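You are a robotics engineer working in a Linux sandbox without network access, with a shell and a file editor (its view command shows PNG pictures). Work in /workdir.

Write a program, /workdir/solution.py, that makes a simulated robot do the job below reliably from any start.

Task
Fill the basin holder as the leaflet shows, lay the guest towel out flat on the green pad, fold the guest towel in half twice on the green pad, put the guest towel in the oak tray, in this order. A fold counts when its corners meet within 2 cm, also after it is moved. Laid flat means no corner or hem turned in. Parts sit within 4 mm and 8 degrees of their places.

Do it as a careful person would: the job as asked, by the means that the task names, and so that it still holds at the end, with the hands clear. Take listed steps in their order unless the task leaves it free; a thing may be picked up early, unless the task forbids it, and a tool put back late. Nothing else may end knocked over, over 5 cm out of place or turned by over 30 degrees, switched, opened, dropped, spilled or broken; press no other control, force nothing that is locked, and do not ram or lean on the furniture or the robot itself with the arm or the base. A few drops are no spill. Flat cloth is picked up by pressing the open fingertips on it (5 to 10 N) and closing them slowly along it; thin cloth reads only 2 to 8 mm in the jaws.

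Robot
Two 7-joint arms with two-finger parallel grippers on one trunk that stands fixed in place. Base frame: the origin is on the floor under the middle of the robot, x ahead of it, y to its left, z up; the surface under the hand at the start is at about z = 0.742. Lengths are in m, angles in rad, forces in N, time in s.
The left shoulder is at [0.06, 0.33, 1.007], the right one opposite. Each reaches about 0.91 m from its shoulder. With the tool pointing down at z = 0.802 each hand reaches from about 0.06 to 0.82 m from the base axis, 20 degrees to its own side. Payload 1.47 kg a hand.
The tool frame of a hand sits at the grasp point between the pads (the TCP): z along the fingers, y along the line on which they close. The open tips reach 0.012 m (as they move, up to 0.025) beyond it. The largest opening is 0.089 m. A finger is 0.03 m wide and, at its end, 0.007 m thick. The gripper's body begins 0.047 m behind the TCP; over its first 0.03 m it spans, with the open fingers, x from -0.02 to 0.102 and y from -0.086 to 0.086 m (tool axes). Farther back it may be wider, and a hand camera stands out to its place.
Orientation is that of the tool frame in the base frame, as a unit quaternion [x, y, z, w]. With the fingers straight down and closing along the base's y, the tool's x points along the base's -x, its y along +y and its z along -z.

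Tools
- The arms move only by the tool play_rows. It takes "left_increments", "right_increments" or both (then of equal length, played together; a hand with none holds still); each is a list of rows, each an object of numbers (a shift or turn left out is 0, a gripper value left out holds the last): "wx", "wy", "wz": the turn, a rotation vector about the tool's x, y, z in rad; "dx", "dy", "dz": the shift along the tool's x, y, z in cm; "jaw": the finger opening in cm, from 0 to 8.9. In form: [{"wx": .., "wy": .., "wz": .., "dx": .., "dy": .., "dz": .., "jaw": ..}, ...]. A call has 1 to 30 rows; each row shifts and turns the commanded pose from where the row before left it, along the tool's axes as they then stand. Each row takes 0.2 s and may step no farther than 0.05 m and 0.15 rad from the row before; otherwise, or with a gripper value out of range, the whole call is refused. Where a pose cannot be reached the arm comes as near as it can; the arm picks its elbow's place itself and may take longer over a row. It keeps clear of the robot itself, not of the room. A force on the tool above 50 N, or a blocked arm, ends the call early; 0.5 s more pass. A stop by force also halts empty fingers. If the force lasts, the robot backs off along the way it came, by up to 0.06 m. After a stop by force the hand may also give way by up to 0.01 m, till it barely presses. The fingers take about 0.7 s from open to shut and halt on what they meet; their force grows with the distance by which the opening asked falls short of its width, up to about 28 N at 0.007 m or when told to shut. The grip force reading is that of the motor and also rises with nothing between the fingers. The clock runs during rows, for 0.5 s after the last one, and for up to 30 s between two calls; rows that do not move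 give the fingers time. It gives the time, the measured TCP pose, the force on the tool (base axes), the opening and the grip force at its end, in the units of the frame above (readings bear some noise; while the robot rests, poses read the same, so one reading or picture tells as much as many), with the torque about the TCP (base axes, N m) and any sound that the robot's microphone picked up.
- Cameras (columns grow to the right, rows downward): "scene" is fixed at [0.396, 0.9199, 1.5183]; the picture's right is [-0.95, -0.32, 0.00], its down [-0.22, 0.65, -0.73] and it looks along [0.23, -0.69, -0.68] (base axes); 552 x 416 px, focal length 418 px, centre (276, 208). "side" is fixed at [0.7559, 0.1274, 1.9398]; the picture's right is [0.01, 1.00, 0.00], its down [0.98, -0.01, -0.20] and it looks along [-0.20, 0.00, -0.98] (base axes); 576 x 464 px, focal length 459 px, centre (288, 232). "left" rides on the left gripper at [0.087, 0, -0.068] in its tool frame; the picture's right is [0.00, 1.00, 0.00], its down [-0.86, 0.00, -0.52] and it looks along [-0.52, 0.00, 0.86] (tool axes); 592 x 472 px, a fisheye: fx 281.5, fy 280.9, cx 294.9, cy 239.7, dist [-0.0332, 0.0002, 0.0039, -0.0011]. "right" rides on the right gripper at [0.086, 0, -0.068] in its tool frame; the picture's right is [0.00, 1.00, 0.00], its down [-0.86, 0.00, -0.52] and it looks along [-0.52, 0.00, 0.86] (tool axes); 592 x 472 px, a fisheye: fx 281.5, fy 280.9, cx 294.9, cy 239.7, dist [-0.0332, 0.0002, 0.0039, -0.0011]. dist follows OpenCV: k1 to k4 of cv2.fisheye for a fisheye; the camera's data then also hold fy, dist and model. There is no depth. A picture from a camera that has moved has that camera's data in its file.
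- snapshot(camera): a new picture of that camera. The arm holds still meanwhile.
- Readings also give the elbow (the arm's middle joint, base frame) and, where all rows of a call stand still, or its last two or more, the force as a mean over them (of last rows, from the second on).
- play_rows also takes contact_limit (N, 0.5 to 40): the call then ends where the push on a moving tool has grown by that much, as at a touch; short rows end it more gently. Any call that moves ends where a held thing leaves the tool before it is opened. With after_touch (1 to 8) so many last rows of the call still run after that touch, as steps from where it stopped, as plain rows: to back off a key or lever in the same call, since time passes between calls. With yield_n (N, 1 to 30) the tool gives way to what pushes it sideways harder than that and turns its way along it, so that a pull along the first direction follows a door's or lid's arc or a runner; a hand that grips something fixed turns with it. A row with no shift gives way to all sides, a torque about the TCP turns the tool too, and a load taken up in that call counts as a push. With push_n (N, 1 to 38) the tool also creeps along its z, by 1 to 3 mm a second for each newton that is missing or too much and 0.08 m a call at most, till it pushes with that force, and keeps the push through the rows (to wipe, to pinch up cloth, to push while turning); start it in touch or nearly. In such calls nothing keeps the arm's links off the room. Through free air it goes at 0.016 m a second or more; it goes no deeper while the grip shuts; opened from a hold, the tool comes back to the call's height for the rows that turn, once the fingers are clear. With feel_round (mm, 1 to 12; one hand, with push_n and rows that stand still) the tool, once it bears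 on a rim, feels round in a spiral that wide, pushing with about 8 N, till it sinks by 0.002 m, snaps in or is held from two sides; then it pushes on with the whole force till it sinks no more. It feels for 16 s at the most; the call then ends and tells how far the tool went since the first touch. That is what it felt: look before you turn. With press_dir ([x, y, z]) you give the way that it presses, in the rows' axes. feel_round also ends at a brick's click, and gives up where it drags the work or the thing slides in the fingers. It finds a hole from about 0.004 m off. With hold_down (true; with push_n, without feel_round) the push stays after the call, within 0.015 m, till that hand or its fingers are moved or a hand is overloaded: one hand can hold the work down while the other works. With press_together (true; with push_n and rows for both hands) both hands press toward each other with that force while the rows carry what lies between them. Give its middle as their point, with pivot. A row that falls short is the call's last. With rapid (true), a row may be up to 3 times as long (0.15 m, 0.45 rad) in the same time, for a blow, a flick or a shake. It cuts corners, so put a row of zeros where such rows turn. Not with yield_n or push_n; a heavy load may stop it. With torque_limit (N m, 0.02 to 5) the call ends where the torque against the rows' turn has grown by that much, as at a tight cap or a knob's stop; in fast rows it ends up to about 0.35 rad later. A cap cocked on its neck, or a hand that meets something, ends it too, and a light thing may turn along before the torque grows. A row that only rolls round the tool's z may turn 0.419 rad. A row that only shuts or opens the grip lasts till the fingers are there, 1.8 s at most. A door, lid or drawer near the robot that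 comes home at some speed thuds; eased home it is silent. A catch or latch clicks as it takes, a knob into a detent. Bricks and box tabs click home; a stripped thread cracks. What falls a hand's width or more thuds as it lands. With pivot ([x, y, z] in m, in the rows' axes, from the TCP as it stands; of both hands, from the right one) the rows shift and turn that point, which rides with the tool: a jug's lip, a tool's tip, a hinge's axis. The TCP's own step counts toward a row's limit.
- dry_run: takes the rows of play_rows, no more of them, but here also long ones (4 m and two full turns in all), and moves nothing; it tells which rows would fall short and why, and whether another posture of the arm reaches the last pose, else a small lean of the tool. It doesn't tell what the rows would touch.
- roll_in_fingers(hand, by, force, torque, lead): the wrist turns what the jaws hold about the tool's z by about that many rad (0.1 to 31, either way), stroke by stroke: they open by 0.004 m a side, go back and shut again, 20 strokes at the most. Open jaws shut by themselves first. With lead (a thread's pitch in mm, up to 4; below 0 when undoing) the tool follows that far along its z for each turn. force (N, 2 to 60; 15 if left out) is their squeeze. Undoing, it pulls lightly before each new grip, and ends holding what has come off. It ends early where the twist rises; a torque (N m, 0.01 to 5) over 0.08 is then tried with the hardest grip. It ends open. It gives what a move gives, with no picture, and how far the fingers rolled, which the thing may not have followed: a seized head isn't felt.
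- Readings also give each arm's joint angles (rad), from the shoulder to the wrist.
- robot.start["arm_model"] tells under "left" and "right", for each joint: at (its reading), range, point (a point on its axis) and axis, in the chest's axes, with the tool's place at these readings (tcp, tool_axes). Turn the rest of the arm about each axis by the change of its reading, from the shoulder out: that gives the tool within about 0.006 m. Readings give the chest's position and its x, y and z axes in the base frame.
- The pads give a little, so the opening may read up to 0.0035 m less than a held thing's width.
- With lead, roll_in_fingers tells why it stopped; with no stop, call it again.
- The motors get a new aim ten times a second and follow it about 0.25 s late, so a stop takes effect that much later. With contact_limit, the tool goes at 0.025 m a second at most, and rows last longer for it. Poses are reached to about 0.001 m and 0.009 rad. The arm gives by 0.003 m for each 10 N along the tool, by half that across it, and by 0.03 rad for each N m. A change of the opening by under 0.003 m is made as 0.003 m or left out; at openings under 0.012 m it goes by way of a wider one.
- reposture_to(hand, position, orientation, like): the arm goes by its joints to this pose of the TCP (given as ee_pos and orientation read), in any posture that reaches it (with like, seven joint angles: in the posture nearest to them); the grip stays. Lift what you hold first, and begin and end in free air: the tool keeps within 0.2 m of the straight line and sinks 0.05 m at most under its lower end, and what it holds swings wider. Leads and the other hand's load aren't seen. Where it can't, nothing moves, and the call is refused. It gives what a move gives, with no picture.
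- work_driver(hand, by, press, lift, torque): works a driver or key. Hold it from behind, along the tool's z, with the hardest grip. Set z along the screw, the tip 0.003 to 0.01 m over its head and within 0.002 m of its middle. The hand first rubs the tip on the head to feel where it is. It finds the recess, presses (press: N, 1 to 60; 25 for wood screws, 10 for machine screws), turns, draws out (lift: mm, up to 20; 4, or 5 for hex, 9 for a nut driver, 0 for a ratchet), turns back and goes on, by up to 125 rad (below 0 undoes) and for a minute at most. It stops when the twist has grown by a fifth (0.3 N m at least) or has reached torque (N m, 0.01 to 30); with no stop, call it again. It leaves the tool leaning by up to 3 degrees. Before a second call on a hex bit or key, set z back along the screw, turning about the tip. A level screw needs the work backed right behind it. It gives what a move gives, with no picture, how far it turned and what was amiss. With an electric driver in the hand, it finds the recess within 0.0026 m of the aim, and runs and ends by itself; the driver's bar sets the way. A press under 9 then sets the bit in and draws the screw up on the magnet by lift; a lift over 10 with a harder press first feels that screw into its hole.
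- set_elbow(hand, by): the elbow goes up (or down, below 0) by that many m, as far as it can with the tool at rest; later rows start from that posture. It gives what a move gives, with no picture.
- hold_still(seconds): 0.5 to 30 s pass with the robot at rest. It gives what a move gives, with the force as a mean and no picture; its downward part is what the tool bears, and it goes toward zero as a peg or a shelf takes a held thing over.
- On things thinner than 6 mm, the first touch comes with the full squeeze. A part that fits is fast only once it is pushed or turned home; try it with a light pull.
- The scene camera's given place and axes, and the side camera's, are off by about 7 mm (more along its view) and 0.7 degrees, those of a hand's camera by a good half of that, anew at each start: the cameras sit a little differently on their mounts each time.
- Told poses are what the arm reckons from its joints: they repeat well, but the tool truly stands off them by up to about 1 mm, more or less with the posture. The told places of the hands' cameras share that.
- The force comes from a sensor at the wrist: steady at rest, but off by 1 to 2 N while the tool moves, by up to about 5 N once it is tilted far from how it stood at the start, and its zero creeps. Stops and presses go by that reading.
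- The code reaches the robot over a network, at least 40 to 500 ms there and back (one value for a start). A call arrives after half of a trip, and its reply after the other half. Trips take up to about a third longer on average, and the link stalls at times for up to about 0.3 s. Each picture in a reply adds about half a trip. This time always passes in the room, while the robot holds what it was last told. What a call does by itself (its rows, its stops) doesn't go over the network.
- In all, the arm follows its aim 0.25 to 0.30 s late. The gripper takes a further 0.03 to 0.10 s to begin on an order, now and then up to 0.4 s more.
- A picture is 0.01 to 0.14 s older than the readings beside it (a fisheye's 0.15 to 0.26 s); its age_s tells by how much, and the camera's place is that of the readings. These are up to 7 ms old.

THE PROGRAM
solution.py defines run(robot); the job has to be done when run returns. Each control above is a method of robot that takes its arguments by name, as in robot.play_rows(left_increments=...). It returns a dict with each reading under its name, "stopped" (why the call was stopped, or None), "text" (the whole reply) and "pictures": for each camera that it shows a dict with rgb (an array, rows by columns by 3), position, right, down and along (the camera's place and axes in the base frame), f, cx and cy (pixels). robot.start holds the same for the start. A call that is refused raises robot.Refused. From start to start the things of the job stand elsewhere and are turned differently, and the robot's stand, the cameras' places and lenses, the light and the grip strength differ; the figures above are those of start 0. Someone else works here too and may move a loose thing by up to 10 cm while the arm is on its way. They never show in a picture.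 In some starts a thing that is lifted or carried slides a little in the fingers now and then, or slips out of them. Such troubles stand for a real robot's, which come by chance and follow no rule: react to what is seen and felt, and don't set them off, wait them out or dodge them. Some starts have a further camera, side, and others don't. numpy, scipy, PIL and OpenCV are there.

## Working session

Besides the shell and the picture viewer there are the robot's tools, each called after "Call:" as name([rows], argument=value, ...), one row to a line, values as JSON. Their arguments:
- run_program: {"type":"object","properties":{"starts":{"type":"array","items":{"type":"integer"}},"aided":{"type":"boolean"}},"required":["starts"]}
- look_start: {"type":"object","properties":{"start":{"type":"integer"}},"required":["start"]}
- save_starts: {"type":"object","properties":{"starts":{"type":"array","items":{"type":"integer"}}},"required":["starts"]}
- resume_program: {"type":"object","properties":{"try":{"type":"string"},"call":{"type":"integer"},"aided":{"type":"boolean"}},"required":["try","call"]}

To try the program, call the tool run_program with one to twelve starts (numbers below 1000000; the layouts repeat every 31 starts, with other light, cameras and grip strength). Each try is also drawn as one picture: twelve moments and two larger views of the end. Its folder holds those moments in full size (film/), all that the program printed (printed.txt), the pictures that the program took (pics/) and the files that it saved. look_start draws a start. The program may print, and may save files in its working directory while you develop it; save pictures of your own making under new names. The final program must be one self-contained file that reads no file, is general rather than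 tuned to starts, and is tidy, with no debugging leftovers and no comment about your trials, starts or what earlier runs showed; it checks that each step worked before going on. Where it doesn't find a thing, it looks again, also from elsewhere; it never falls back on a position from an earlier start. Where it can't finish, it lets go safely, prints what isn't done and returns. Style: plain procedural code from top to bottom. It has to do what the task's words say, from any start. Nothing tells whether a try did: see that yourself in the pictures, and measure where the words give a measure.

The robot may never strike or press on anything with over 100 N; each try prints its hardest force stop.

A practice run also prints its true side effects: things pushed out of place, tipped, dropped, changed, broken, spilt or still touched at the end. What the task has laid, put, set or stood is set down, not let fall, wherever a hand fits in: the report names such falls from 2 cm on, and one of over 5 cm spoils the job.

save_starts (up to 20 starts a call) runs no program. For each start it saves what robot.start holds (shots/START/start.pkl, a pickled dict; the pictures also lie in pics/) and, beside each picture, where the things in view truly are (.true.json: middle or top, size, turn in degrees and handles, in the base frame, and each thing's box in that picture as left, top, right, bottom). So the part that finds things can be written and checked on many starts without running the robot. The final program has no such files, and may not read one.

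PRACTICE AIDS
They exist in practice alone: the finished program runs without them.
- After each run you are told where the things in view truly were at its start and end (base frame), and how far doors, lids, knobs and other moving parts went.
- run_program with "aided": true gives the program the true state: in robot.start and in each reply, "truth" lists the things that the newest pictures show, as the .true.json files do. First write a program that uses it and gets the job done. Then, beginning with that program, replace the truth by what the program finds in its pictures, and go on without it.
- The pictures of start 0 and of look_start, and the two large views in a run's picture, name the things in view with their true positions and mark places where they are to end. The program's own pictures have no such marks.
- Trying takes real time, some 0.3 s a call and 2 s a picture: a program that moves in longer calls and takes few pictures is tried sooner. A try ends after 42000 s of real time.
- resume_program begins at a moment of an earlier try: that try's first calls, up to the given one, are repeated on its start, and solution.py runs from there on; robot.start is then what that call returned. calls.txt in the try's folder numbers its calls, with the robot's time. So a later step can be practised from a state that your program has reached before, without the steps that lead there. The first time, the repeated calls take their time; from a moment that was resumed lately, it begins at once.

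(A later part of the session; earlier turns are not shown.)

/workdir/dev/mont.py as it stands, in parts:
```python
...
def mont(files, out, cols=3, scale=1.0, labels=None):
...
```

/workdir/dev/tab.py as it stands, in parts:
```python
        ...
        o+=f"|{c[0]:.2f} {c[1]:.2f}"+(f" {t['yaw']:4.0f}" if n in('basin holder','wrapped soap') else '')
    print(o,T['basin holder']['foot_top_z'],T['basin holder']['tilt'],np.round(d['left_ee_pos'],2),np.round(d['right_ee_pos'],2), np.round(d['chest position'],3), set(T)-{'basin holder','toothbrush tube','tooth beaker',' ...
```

View /workdir/v/m1.png

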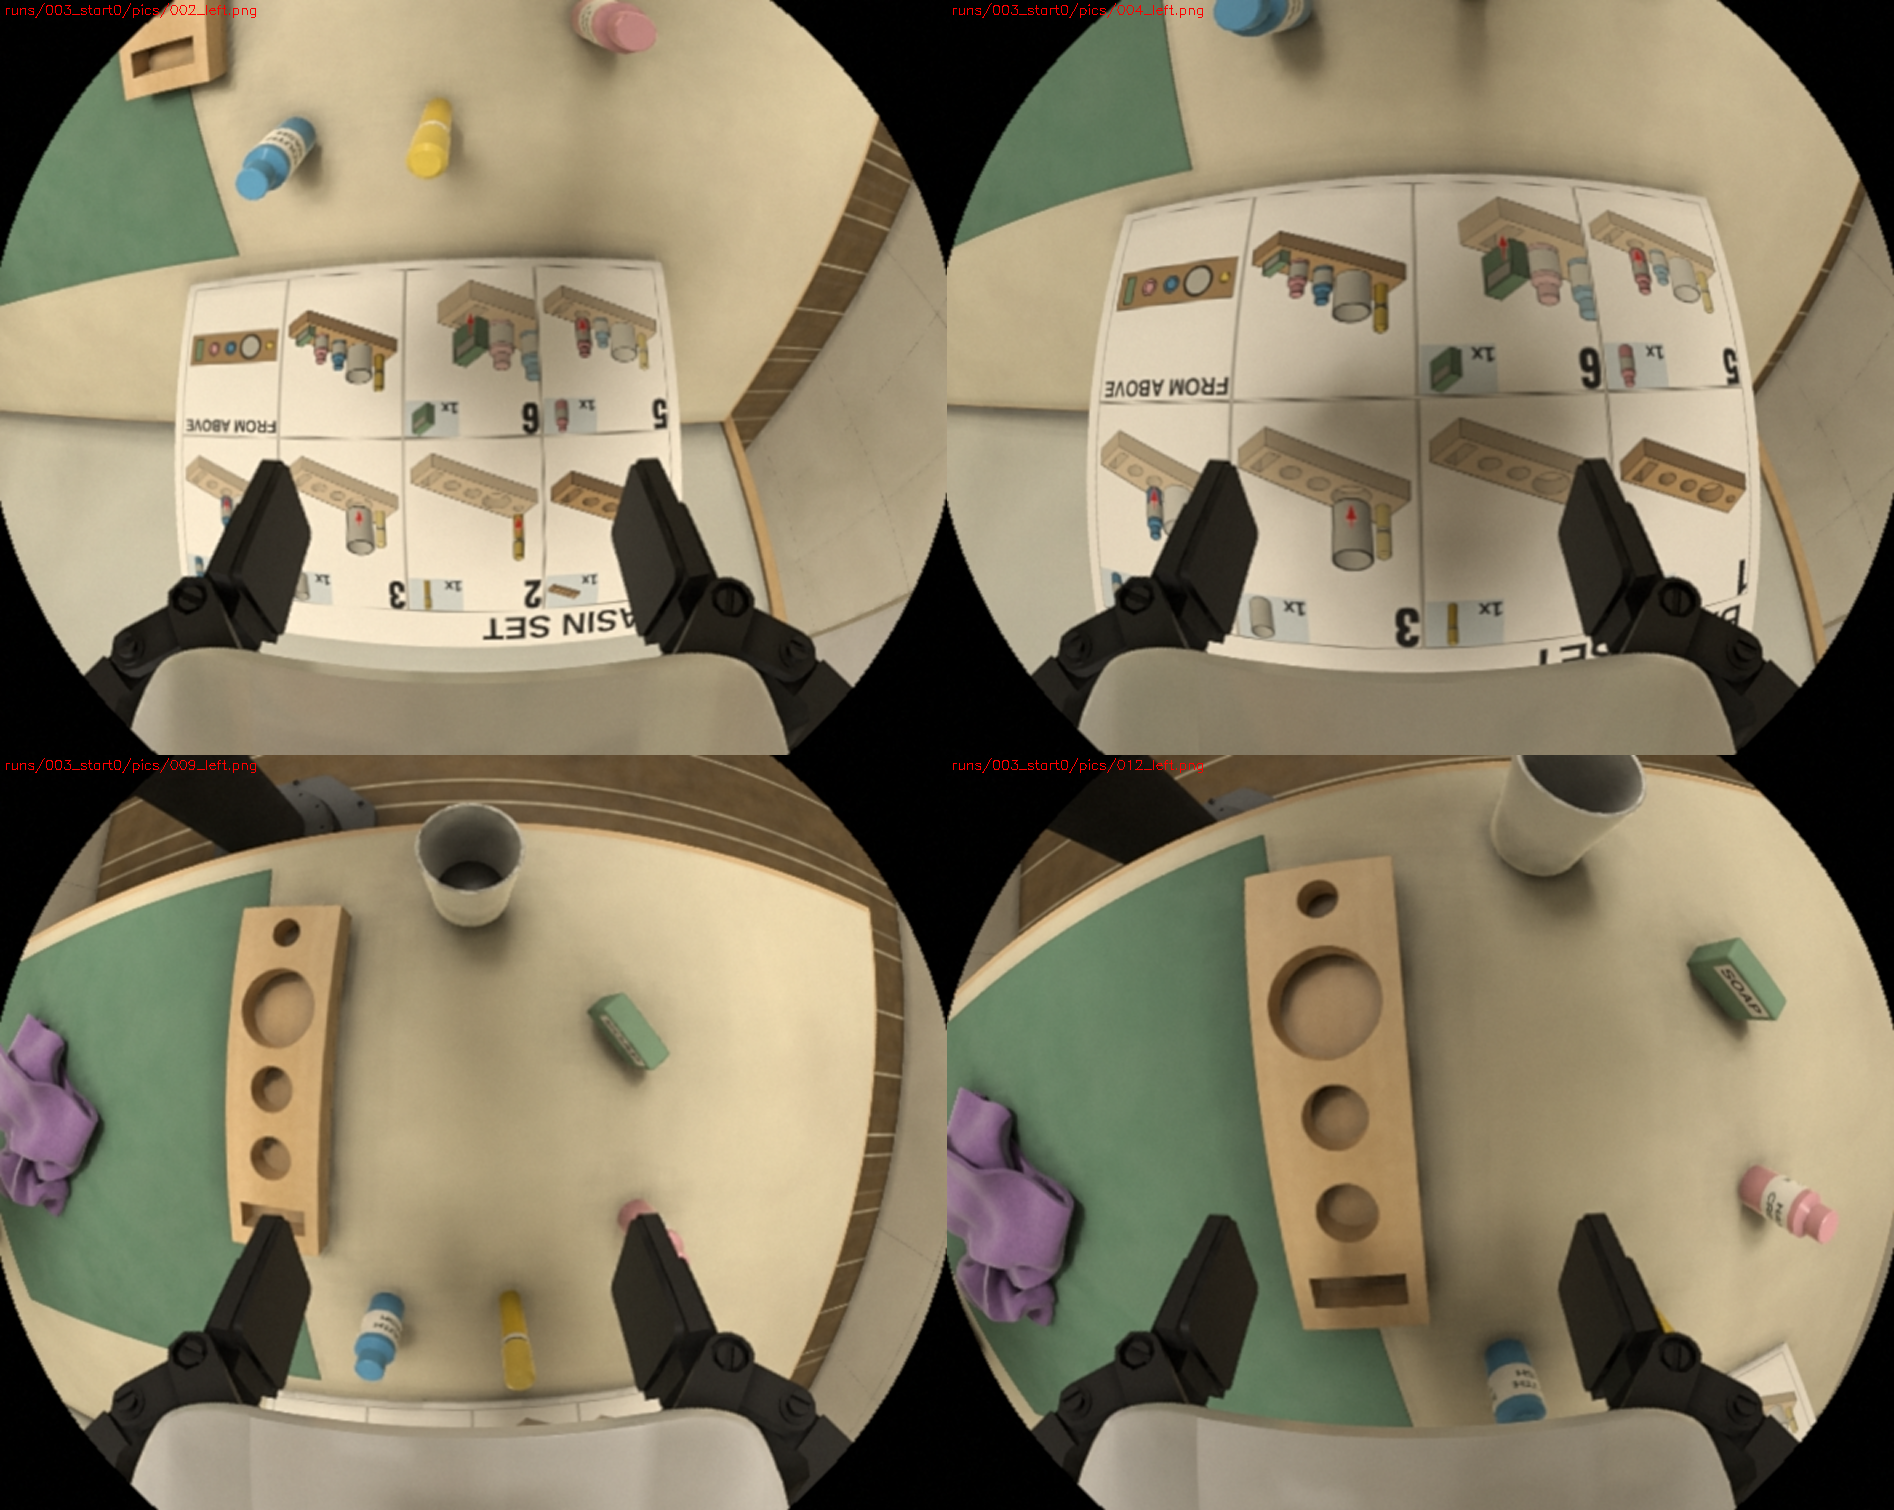

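View /workdir/v/m2.png

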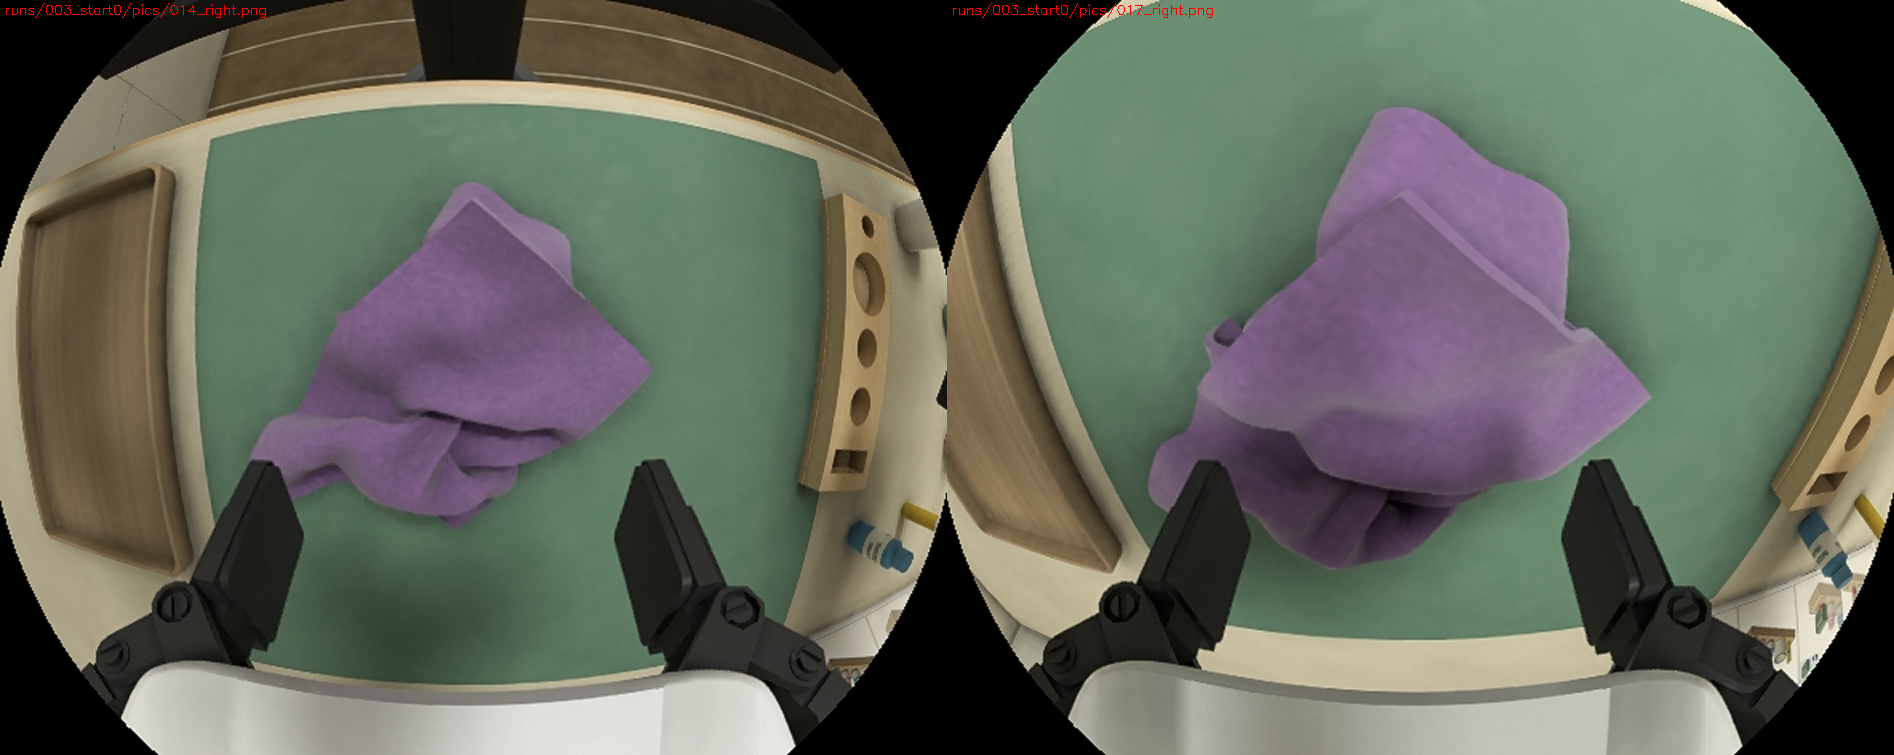

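```bash
cd /workdir; cat > dev/common.py <<'E'
import json,glob,pickle,numpy as np,cv2
def load_pic(path):
    d=json.load(open(path[:-4]+'.json'))
    for k in ('position','right','down','along','dist'):
        if k in d: d[k]=np.array(d[k],float)
    d['rgb']=cv2.imread(path)[:,:,::-1].copy()
    return d
def truth(s):
    T={}
    for f in glob.glob(f'/workdir/shots/{s}/pics/*.true.json'):
        for t in json.load(open(f))['things']: T[t['name']]=t
    return T
def start(s): return pickle.load(open(f'/workdir/shots/{s}/start.pkl','rb'))
def project(c,P):
    P=np.asarray(P,float)-c['position']
    x,y,z=P@c['right'],P@c['down'],P@c['along']
    if c.get('model')=='fisheye':
        r=np.hypot(x,y)+1e-12;th=np.arctan2(r,z);k=c['dist']
        td=th*(1+k[0]*th**2+k[1]*th**4+k[2]*th**6+k[3]*th**8)
        return np.stack([c['cx']+c['f']*td*x/r,c['cy']+c['fy']*td*y/r],-1)
    return np.stack([c['cx']+c['f']*x/z,c['cy']+c['f']*y/z],-1)
def save(p,rgb): cv2.imwrite(p,np.ascontiguousarray(rgb[:,:,::-1]))
E
cat > dev/leaf.py <<'E'
import sys; sys.path.insert(0,'dev')
from common import *; from mont import mont
out=[];labs=[]
for s in range(31):
    T=truth(s); 
    if 'green pad' in T: p=np.array(T['green pad']['top'])
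    elif 'oak tray' in T: p=np.array(T['oak tray']['centre'])+[0.04,0.39,0]
    else: p=np.array([0.53,0.1,0])
    c=np.array([0.916,0.454,0.873])+[p[0]-0.578,p[1]-0.05,0]
    u,v=np.meshgrid(np.linspace(0.26,-0.26,380),np.linspace(0.06,-0.2,190))
    P=c+u[...,None]*np.array([0,1,0])+v[...,None]*np.array([0.57,0,0.82])
    best=None
    for n,cam in start(s)['pictures'].items():
        if n not in('scene','side'): continue
        q=project(cam,P).astype(np.float32)
        H,W=cam['rgb'].shape[:2]
        ins=((q[...,0]>0)&(q[...,0]<W)&(q[...,1]>0)&(q[...,1]<H)).mean()
        a=cv2.contourArea(q[[0,0,-1,-1],[0,-1,-1,0]],True)*ins
        if best is None or a>best[0]: best=(a,cv2.remap(cam['rgb'][:,:,::-1],q[...,0],q[...,1],cv2.INTER_CUBIC))
    out.append(best[1]);labs.append(s)
mont(out,'v/m1.png',5,1,labs)
E
python3 dev/leaf.py
```

```text
(no output)
```

View /workdir/v/m1.png

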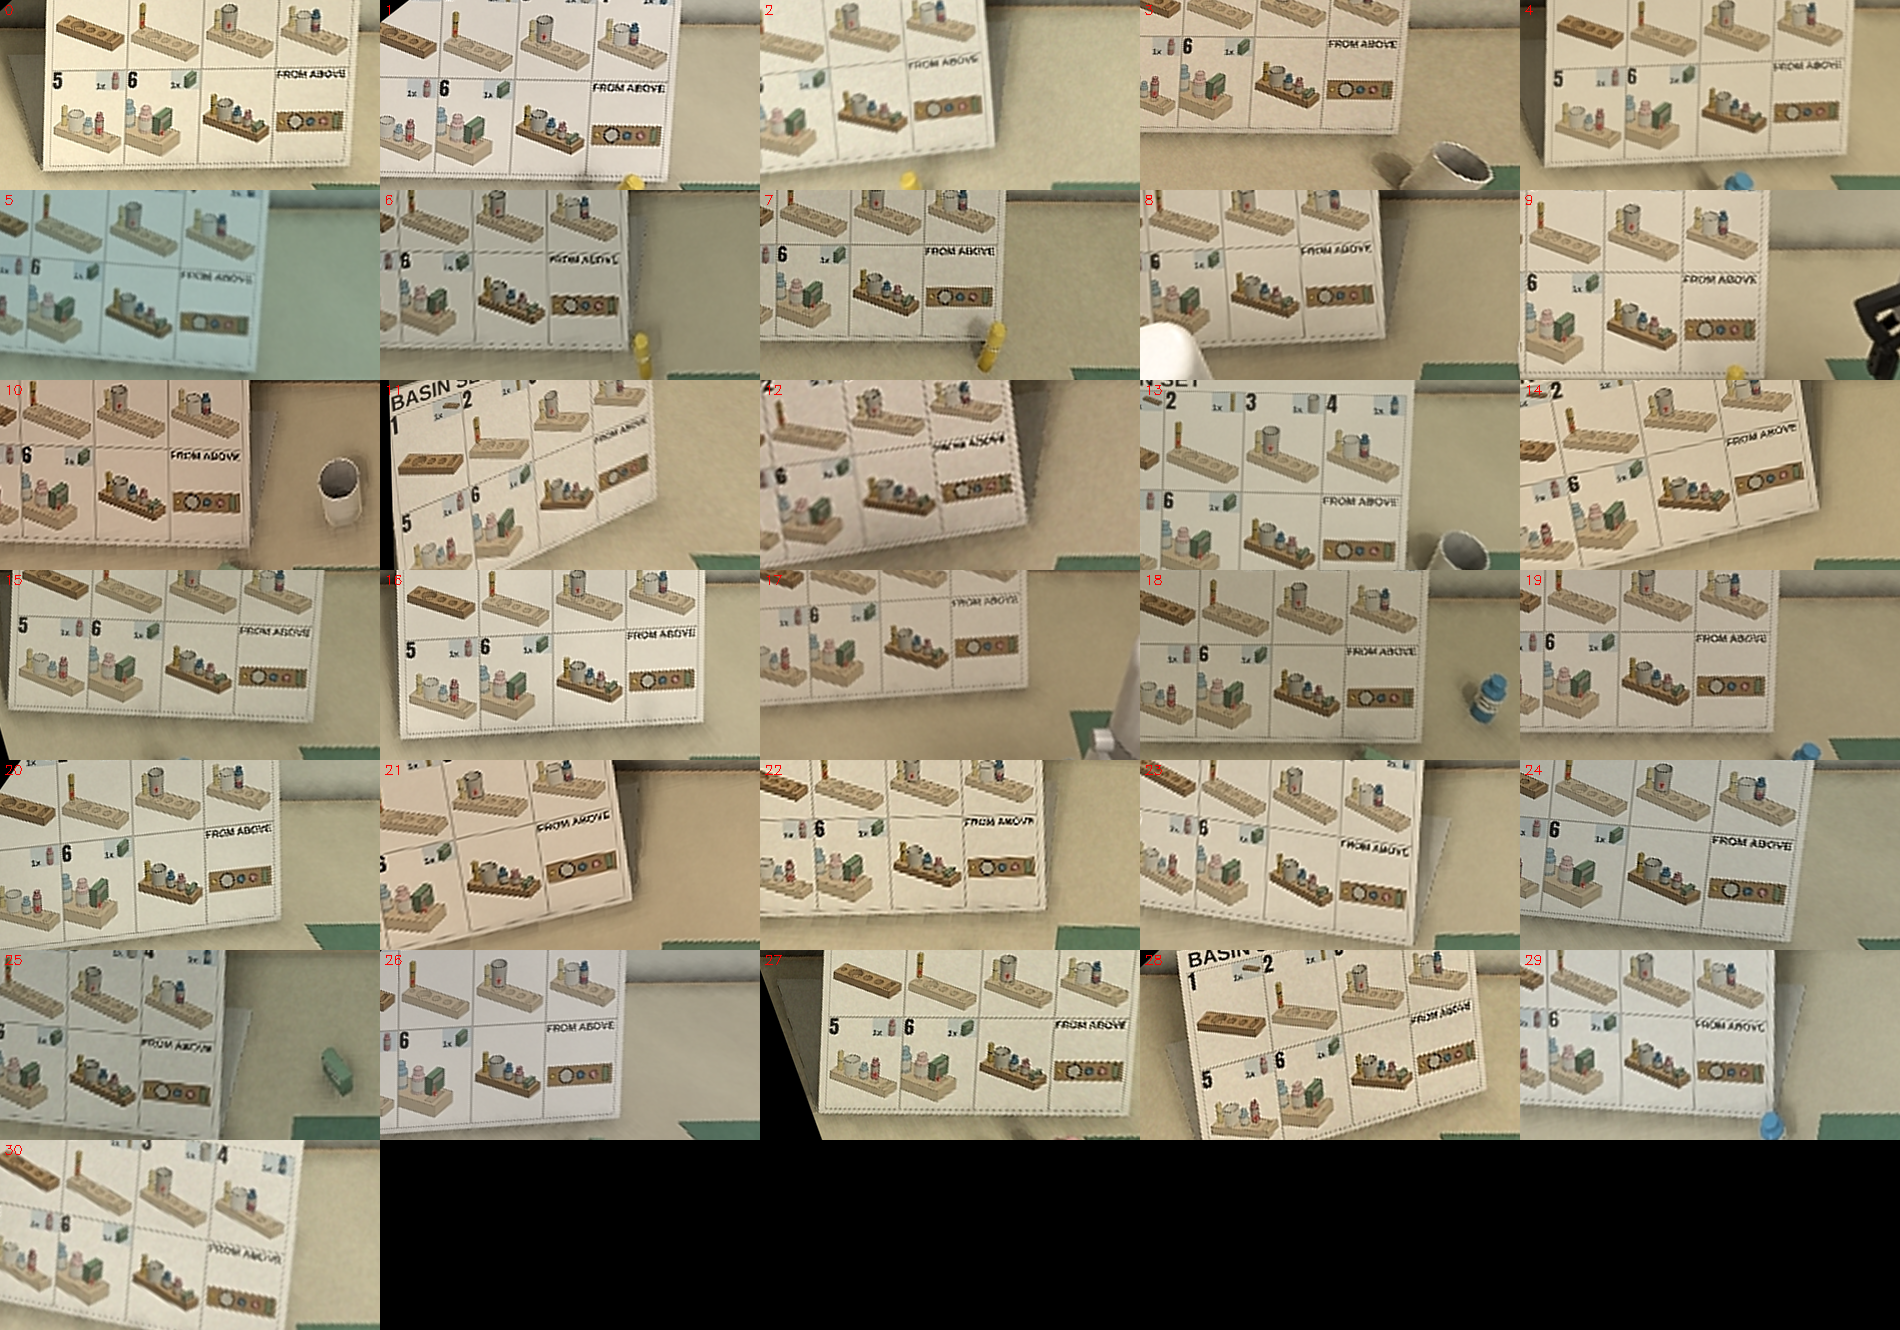

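```bash
cd /workdir; cat > dev/tow.py <<'E'
import sys; sys.path.insert(0,'dev')
from common import *; from mont import mont
out=[];labs=[]
for s in list(range(20))+[31,32,33,34]:
    T=truth(s); t=T['guest towel']; c=np.array(t['centre'])
    u,v=np.meshgrid(np.linspace(0.17,-0.17,320),np.linspace(0.17,-0.17,320))
    P=c+u[...,None]*np.array([0,1,0])+v[...,None]*np.array([1,0,0]); P[...,2]=0.76
    cam=start(s)['pictures']['right']
    q=project(cam,P).astype(np.float32)
    im=cv2.remap(cam['rgb'][:,:,::-1],q[...,0],q[...,1],cv2.INTER_CUBIC)
    for i,k in enumerate(t['own_corners']):
        k=np.array(k); o=cam['position']; k2=o+(k-o)*(0.76-o[2])/(k[2]-o[2])
        px=(int((0.17-(k2[1]-c[1]))/0.34*320),int((0.17-(k2[0]-c[0]))/0.34*320))
        cv2.circle(im,px,5,(0,255,255),1); cv2.putText(im,f'{i}:{(k[2]-0.742)*1000:.0f}',(px[0]+6,px[1]),0,0.4,(255,255,255),1)
    out.append(im);labs.append(f"{s} {t['lies_open']} {t['top_z']}")
mont(out,'v/m1.png',6,1,labs)
E
python3 dev/tow.py
```

```text
(no output)
```

View /workdir/v/m1.png

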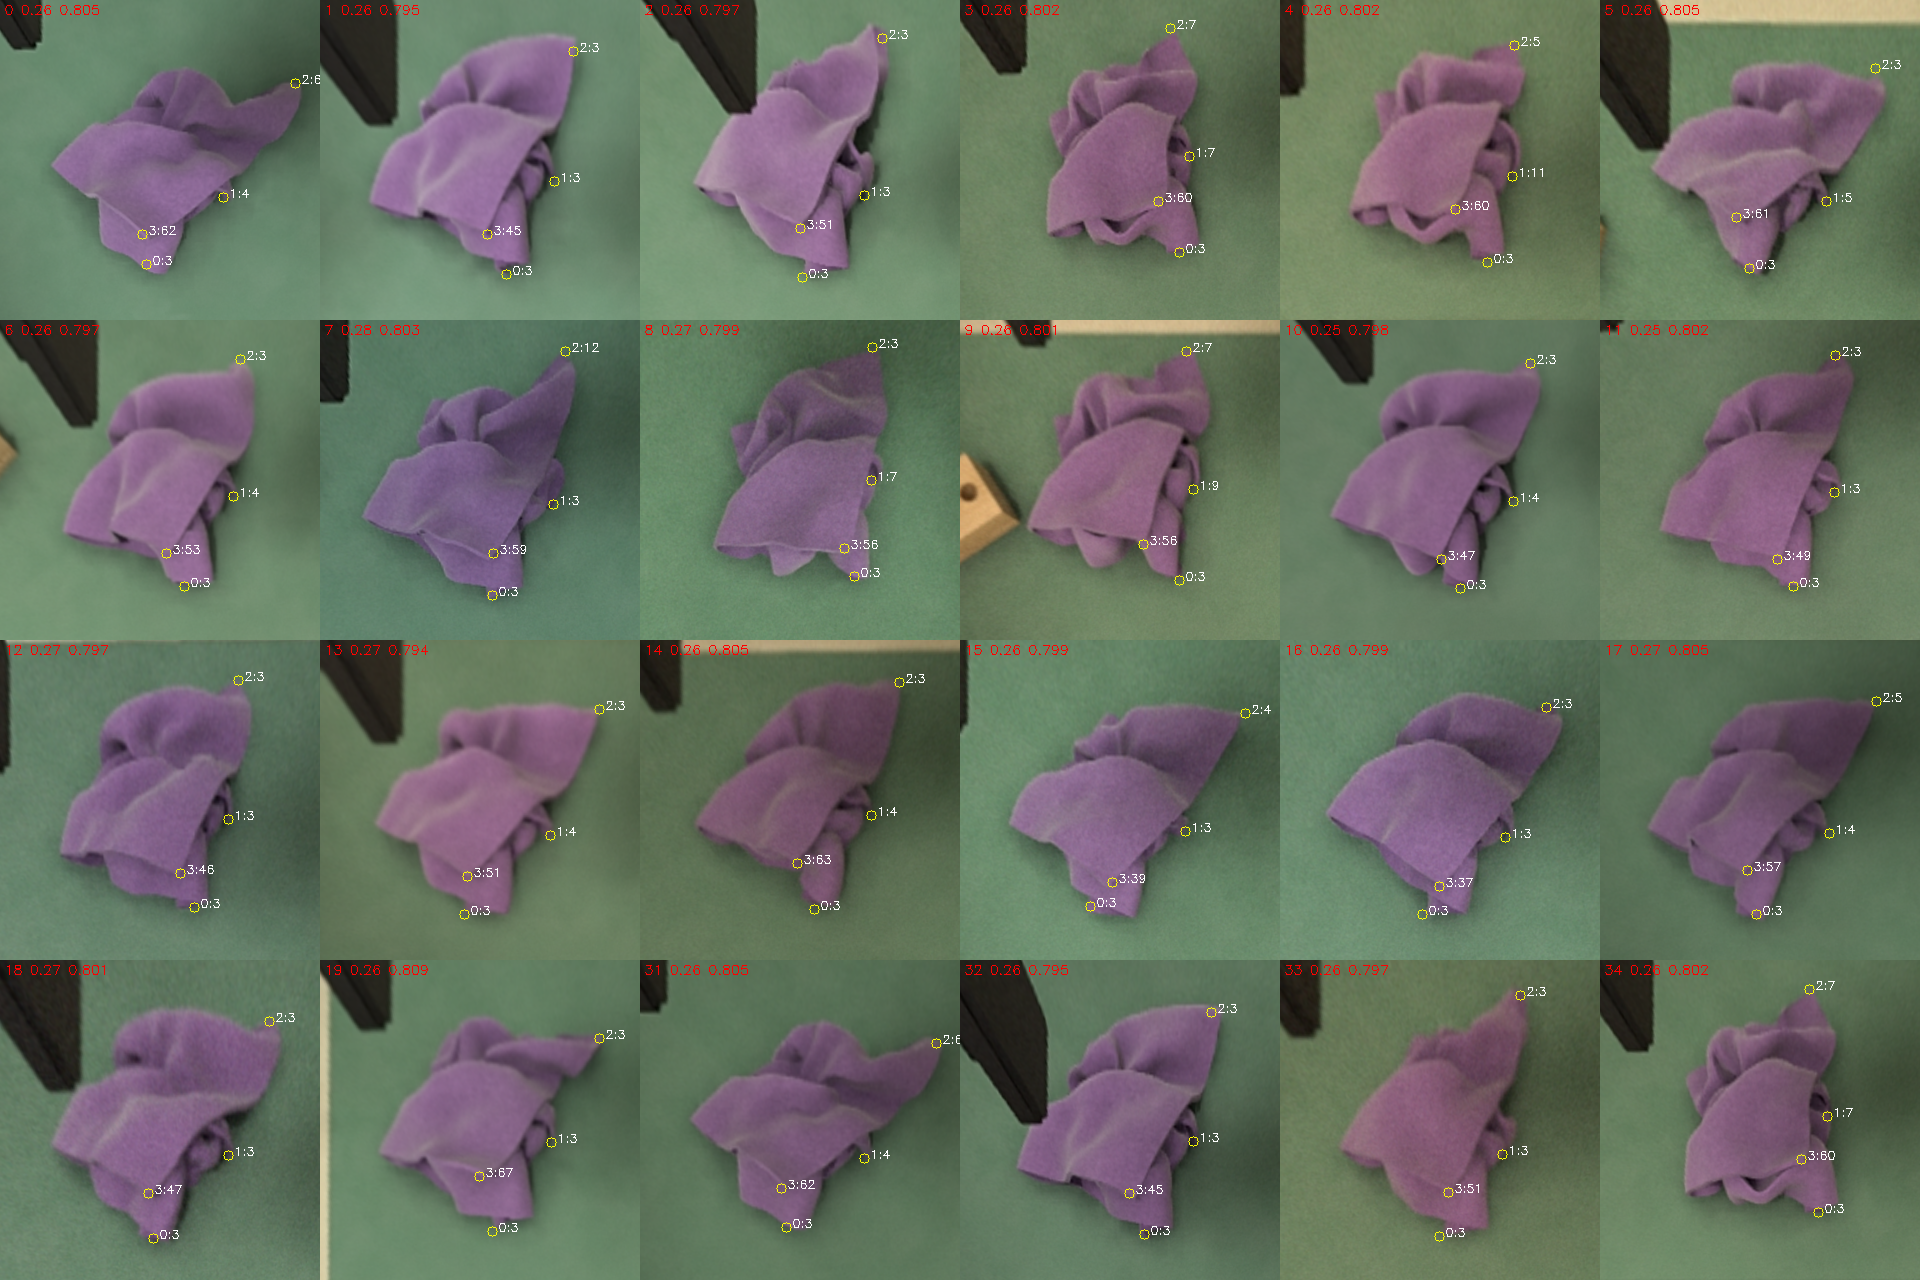

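```bash
cd /workdir; cat > dev/lib0.py <<'E'
import numpy as np, time, pickle, cv2
from scipy.spatial.transform import Rotation as Rot
HANDS=('left','right')
S={}
def unit(v):
    v=np.asarray(v,float); return v/(np.linalg.norm(v)+1e-12)
def rotv(v): return Rot.from_rotvec(np.asarray(v,float)).as_matrix()
def call(name,**k):
    r=getattr(S['robot'],name)(**k)
    if 'left_ee_pos' in r: S['r']=r
    if 'truth' in r: S['truth']={t['name']:t for t in r['truth']}
    for line in r['text'].split('\n'):
        if not line.startswith(('time','left_','right_','chest','left joints','right joints','taken')): print('   !',name,line[:300])
    if r.get('stopped'): print('   stopped:',r['stopped'])
    return r
def pose(h):
    r=S['r']; return np.array(r[h+'_ee_pos'],float), Rot.from_quat(r[h+'_orientation']).as_matrix()
def tool(yaw,tilt=0,tdir=None):
    """fingers down, tool x (camera side) towards azimuth yaw; fingers lean by tilt towards azimuth tdir"""
    c,s=np.cos(yaw),np.sin(yaw)
    R=np.array([[c,s,0],[s,-c,0],[0,0,-1.]])
    d=yaw if tdir is None else tdir
    return rotv(tilt*np.array([np.sin(d),-np.cos(d),0]))@R
def resample(h,way,step,turn,n=None):
    pts=[pose(h)]
    for w in way:
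        p,R=w if isinstance(w,tuple) else (w,None)
        pts.append((np.asarray(p,float),pts[-1][1] if R is None else R))
    cost=[max(np.linalg.norm(b[0]-a[0])/step,Rot.from_matrix(a[1].T@b[1]).magnitude()/turn,1e-6) for a,b in zip(pts,pts[1:])]
    return pts,np.r_[0,np.cumsum(cost)]
def rows_for(pts,cum,n,ease):
    u=np.linspace(0,1,n+1)
    if ease: u=u-0.6*np.sin(2*np.pi*u)/(2*np.pi)
    out=[];p0,R0=pts[0]
    for s in u[1:]*cum[-1]:
        i=min(np.searchsorted(cum,s,'right')-1,len(pts)-2); f=(s-cum[i])/(cum[i+1]-cum[i])
        p=pts[i][0]+f*(pts[i+1][0]-pts[i][0]); R=pts[i][1]@rotv(f*Rot.from_matrix(pts[i][1].T@pts[i+1][1]).as_rotvec())
        d=R0.T@(p-p0)*100; w=Rot.from_matrix(R0.T@R).as_rotvec()
        out.append(dict(zip(('dx','dy','dz','wx','wy','wz'),map(float,np.r_[d,w]))))
        p0,R0=p,R
    return out
def move(ways,step=0.048,turn=0.145,jaw=None,ease=False,**k):
    plan={h:resample(h,w,step,turn) for h,w in ways.items()}
    n=int(np.ceil(max(c[-1] for _,c in plan.values())*(1.6 if ease else 1)))
    n=max(n,1)
    rows={h:rows_for(p,c,n,ease) for h,(p,c) in plan.items()}
    for h in rows:
        if jaw is not None: rows[h][0]['jaw']=float(jaw*100)
    for i in range(0,n,30):
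        r=call('play_rows',**{h+'_increments':v[i:i+30] for h,v in rows.items()},**k)
        if r['stopped']: break
    return r
def jaws(hs,w,n=1,**k):
    if isinstance(hs,str): hs=[hs]
    return call('play_rows',**{h+'_increments':[{'jaw':float(100*v)} for v in np.clip(np.linspace(S['r'][h+'_opening'],w,n+1)[1:],0,0.089)] for h in hs},**k)
def snap(c): return call('snapshot',camera=c)['pictures'][c]
def fk(h,q):
    m=S['model'][h];R=np.eye(3);t=np.array(S['chest'],float);pts=[];axs=[]
    for i in range(7):
        a=np.array(m['axis'][i]);p=np.array(m['point'][i])
        pts.append(R@p+t);axs.append(R@a)
        Ri=rotv(unit(a)*(q[i]-m['at'][i]));t=t+R@(p-Ri@p);R=R@Ri
    return R@m['tcp']+t,R@np.array(m['tool_axes']).T,np.array(pts),np.array(axs)
def ik(h,p,R,q0=None):
    m=S['model'][h];lo,hi=np.array(m['range']).T
    sh=np.array(m['point'][0])+S['chest'];az=np.arctan2(p[1]-sh[1],p[0]-sh[0])
    q=np.array([az*m['axis'][0][2],0.2,0,1.6,0,1.3,0]) if q0 is None else np.array(q0,float)
    for it in range(80):
        pp,RR,pts,axs=fk(h,q)
        e=np.r_[p-pp,0.3*Rot.from_matrix(R@RR.T).as_rotvec()]
        if np.linalg.norm(e)<3e-4: break
        J=np.r_[np.cross(axs,pp-pts).T,0.3*axs.T]
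        dq=J.T@np.linalg.solve(J@J.T+1e-4*np.eye(6),e)
        q=np.clip(q+dq*min(1,0.3/np.abs(dq).max()),lo+0.05,hi-0.05)
    return q,np.linalg.norm(e)
def repost(h,p,R):
    q,e=ik(h,np.array(p),R)
    return call('reposture_to',hand=h,position=list(map(float,p)),orientation=list(map(float,Rot.from_matrix(R).as_quat())),like=list(map(float,q)))
def init(robot):
    S['robot']=robot;S['r']=robot.start
    if 'arm_model' in robot.start:
        S['model']=robot.start['arm_model']
    else: S['model']=pickle.load(open('/workdir/shots/0/start.pkl','rb'))['arm_model']
    S['chest']=np.array([0,0,1.007])
    if 'truth' in robot.start: S['truth']={t['name']:t for t in robot.start['truth']}
def corners(): return np.array(S['truth']['guest towel']['own_corners'])
def st(tag=''):
    r=S['r'];np.set_printoptions(precision=3,suppress=True,linewidth=200)
    print(f"[{r['time']:.1f} real {time.time()-S.setdefault('t0',time.time()):.0f}] {tag}")
    for h in HANDS: print('    ',h,r[h+'_ee_pos'],'F',r[h+'_force'],'o',r[h+'_opening'],r[h+'_grasp_force'],'q',np.round(r[h+'_joint angles'],2))
    t=S.get('truth',{}).get('guest towel')
    if t: print('     towel',t['own_corners'],t['lies_open'],t['top_z'],{k:v for k,v in t.items() if k not in('own_corners','lies_open','top_z','name','corners','centre','box')})
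E
cat > dev/e1.py <<'E'
def run(robot):
    init(robot); st()
    repost('left',[0.5,0.25,1.0],tool(-0.3)); st('repost')
    repost('right',[0.5,-0.25,1.0],tool(0.3)); st('repost')
    snap('scene')
    C=corners(); m=np.array(S['truth']['guest towel']['centre'])
    d=unit((m-C[3])*[1,1,0]); g=C[3]+0.015*d
    yaw=np.arctan2(d[1],d[0])
    move({'left':[(g+[0,0,0.08],tool(yaw))]},jaw=0.05); st('above'); snap('left')
    move({'left':[g+[0,0,0.003]]},step=0.02); st('down'); snap('left')
    jaws('left',0,4); st('shut'); snap('left')
    move({'left':[g+[0,0,0.15],(np.array([0.5,0.05,1.22]),tool(-0.3,0.6))],'right':[(np.array([0.35,-0.25,0.95]),tool(1.0,1.2))]},step=0.04); st('up')
    snap('scene');snap('right');snap('left');snap('side'); st('later')
E
cat dev/lib0.py dev/e1.py > solution.py
```

```text
(no output)
```

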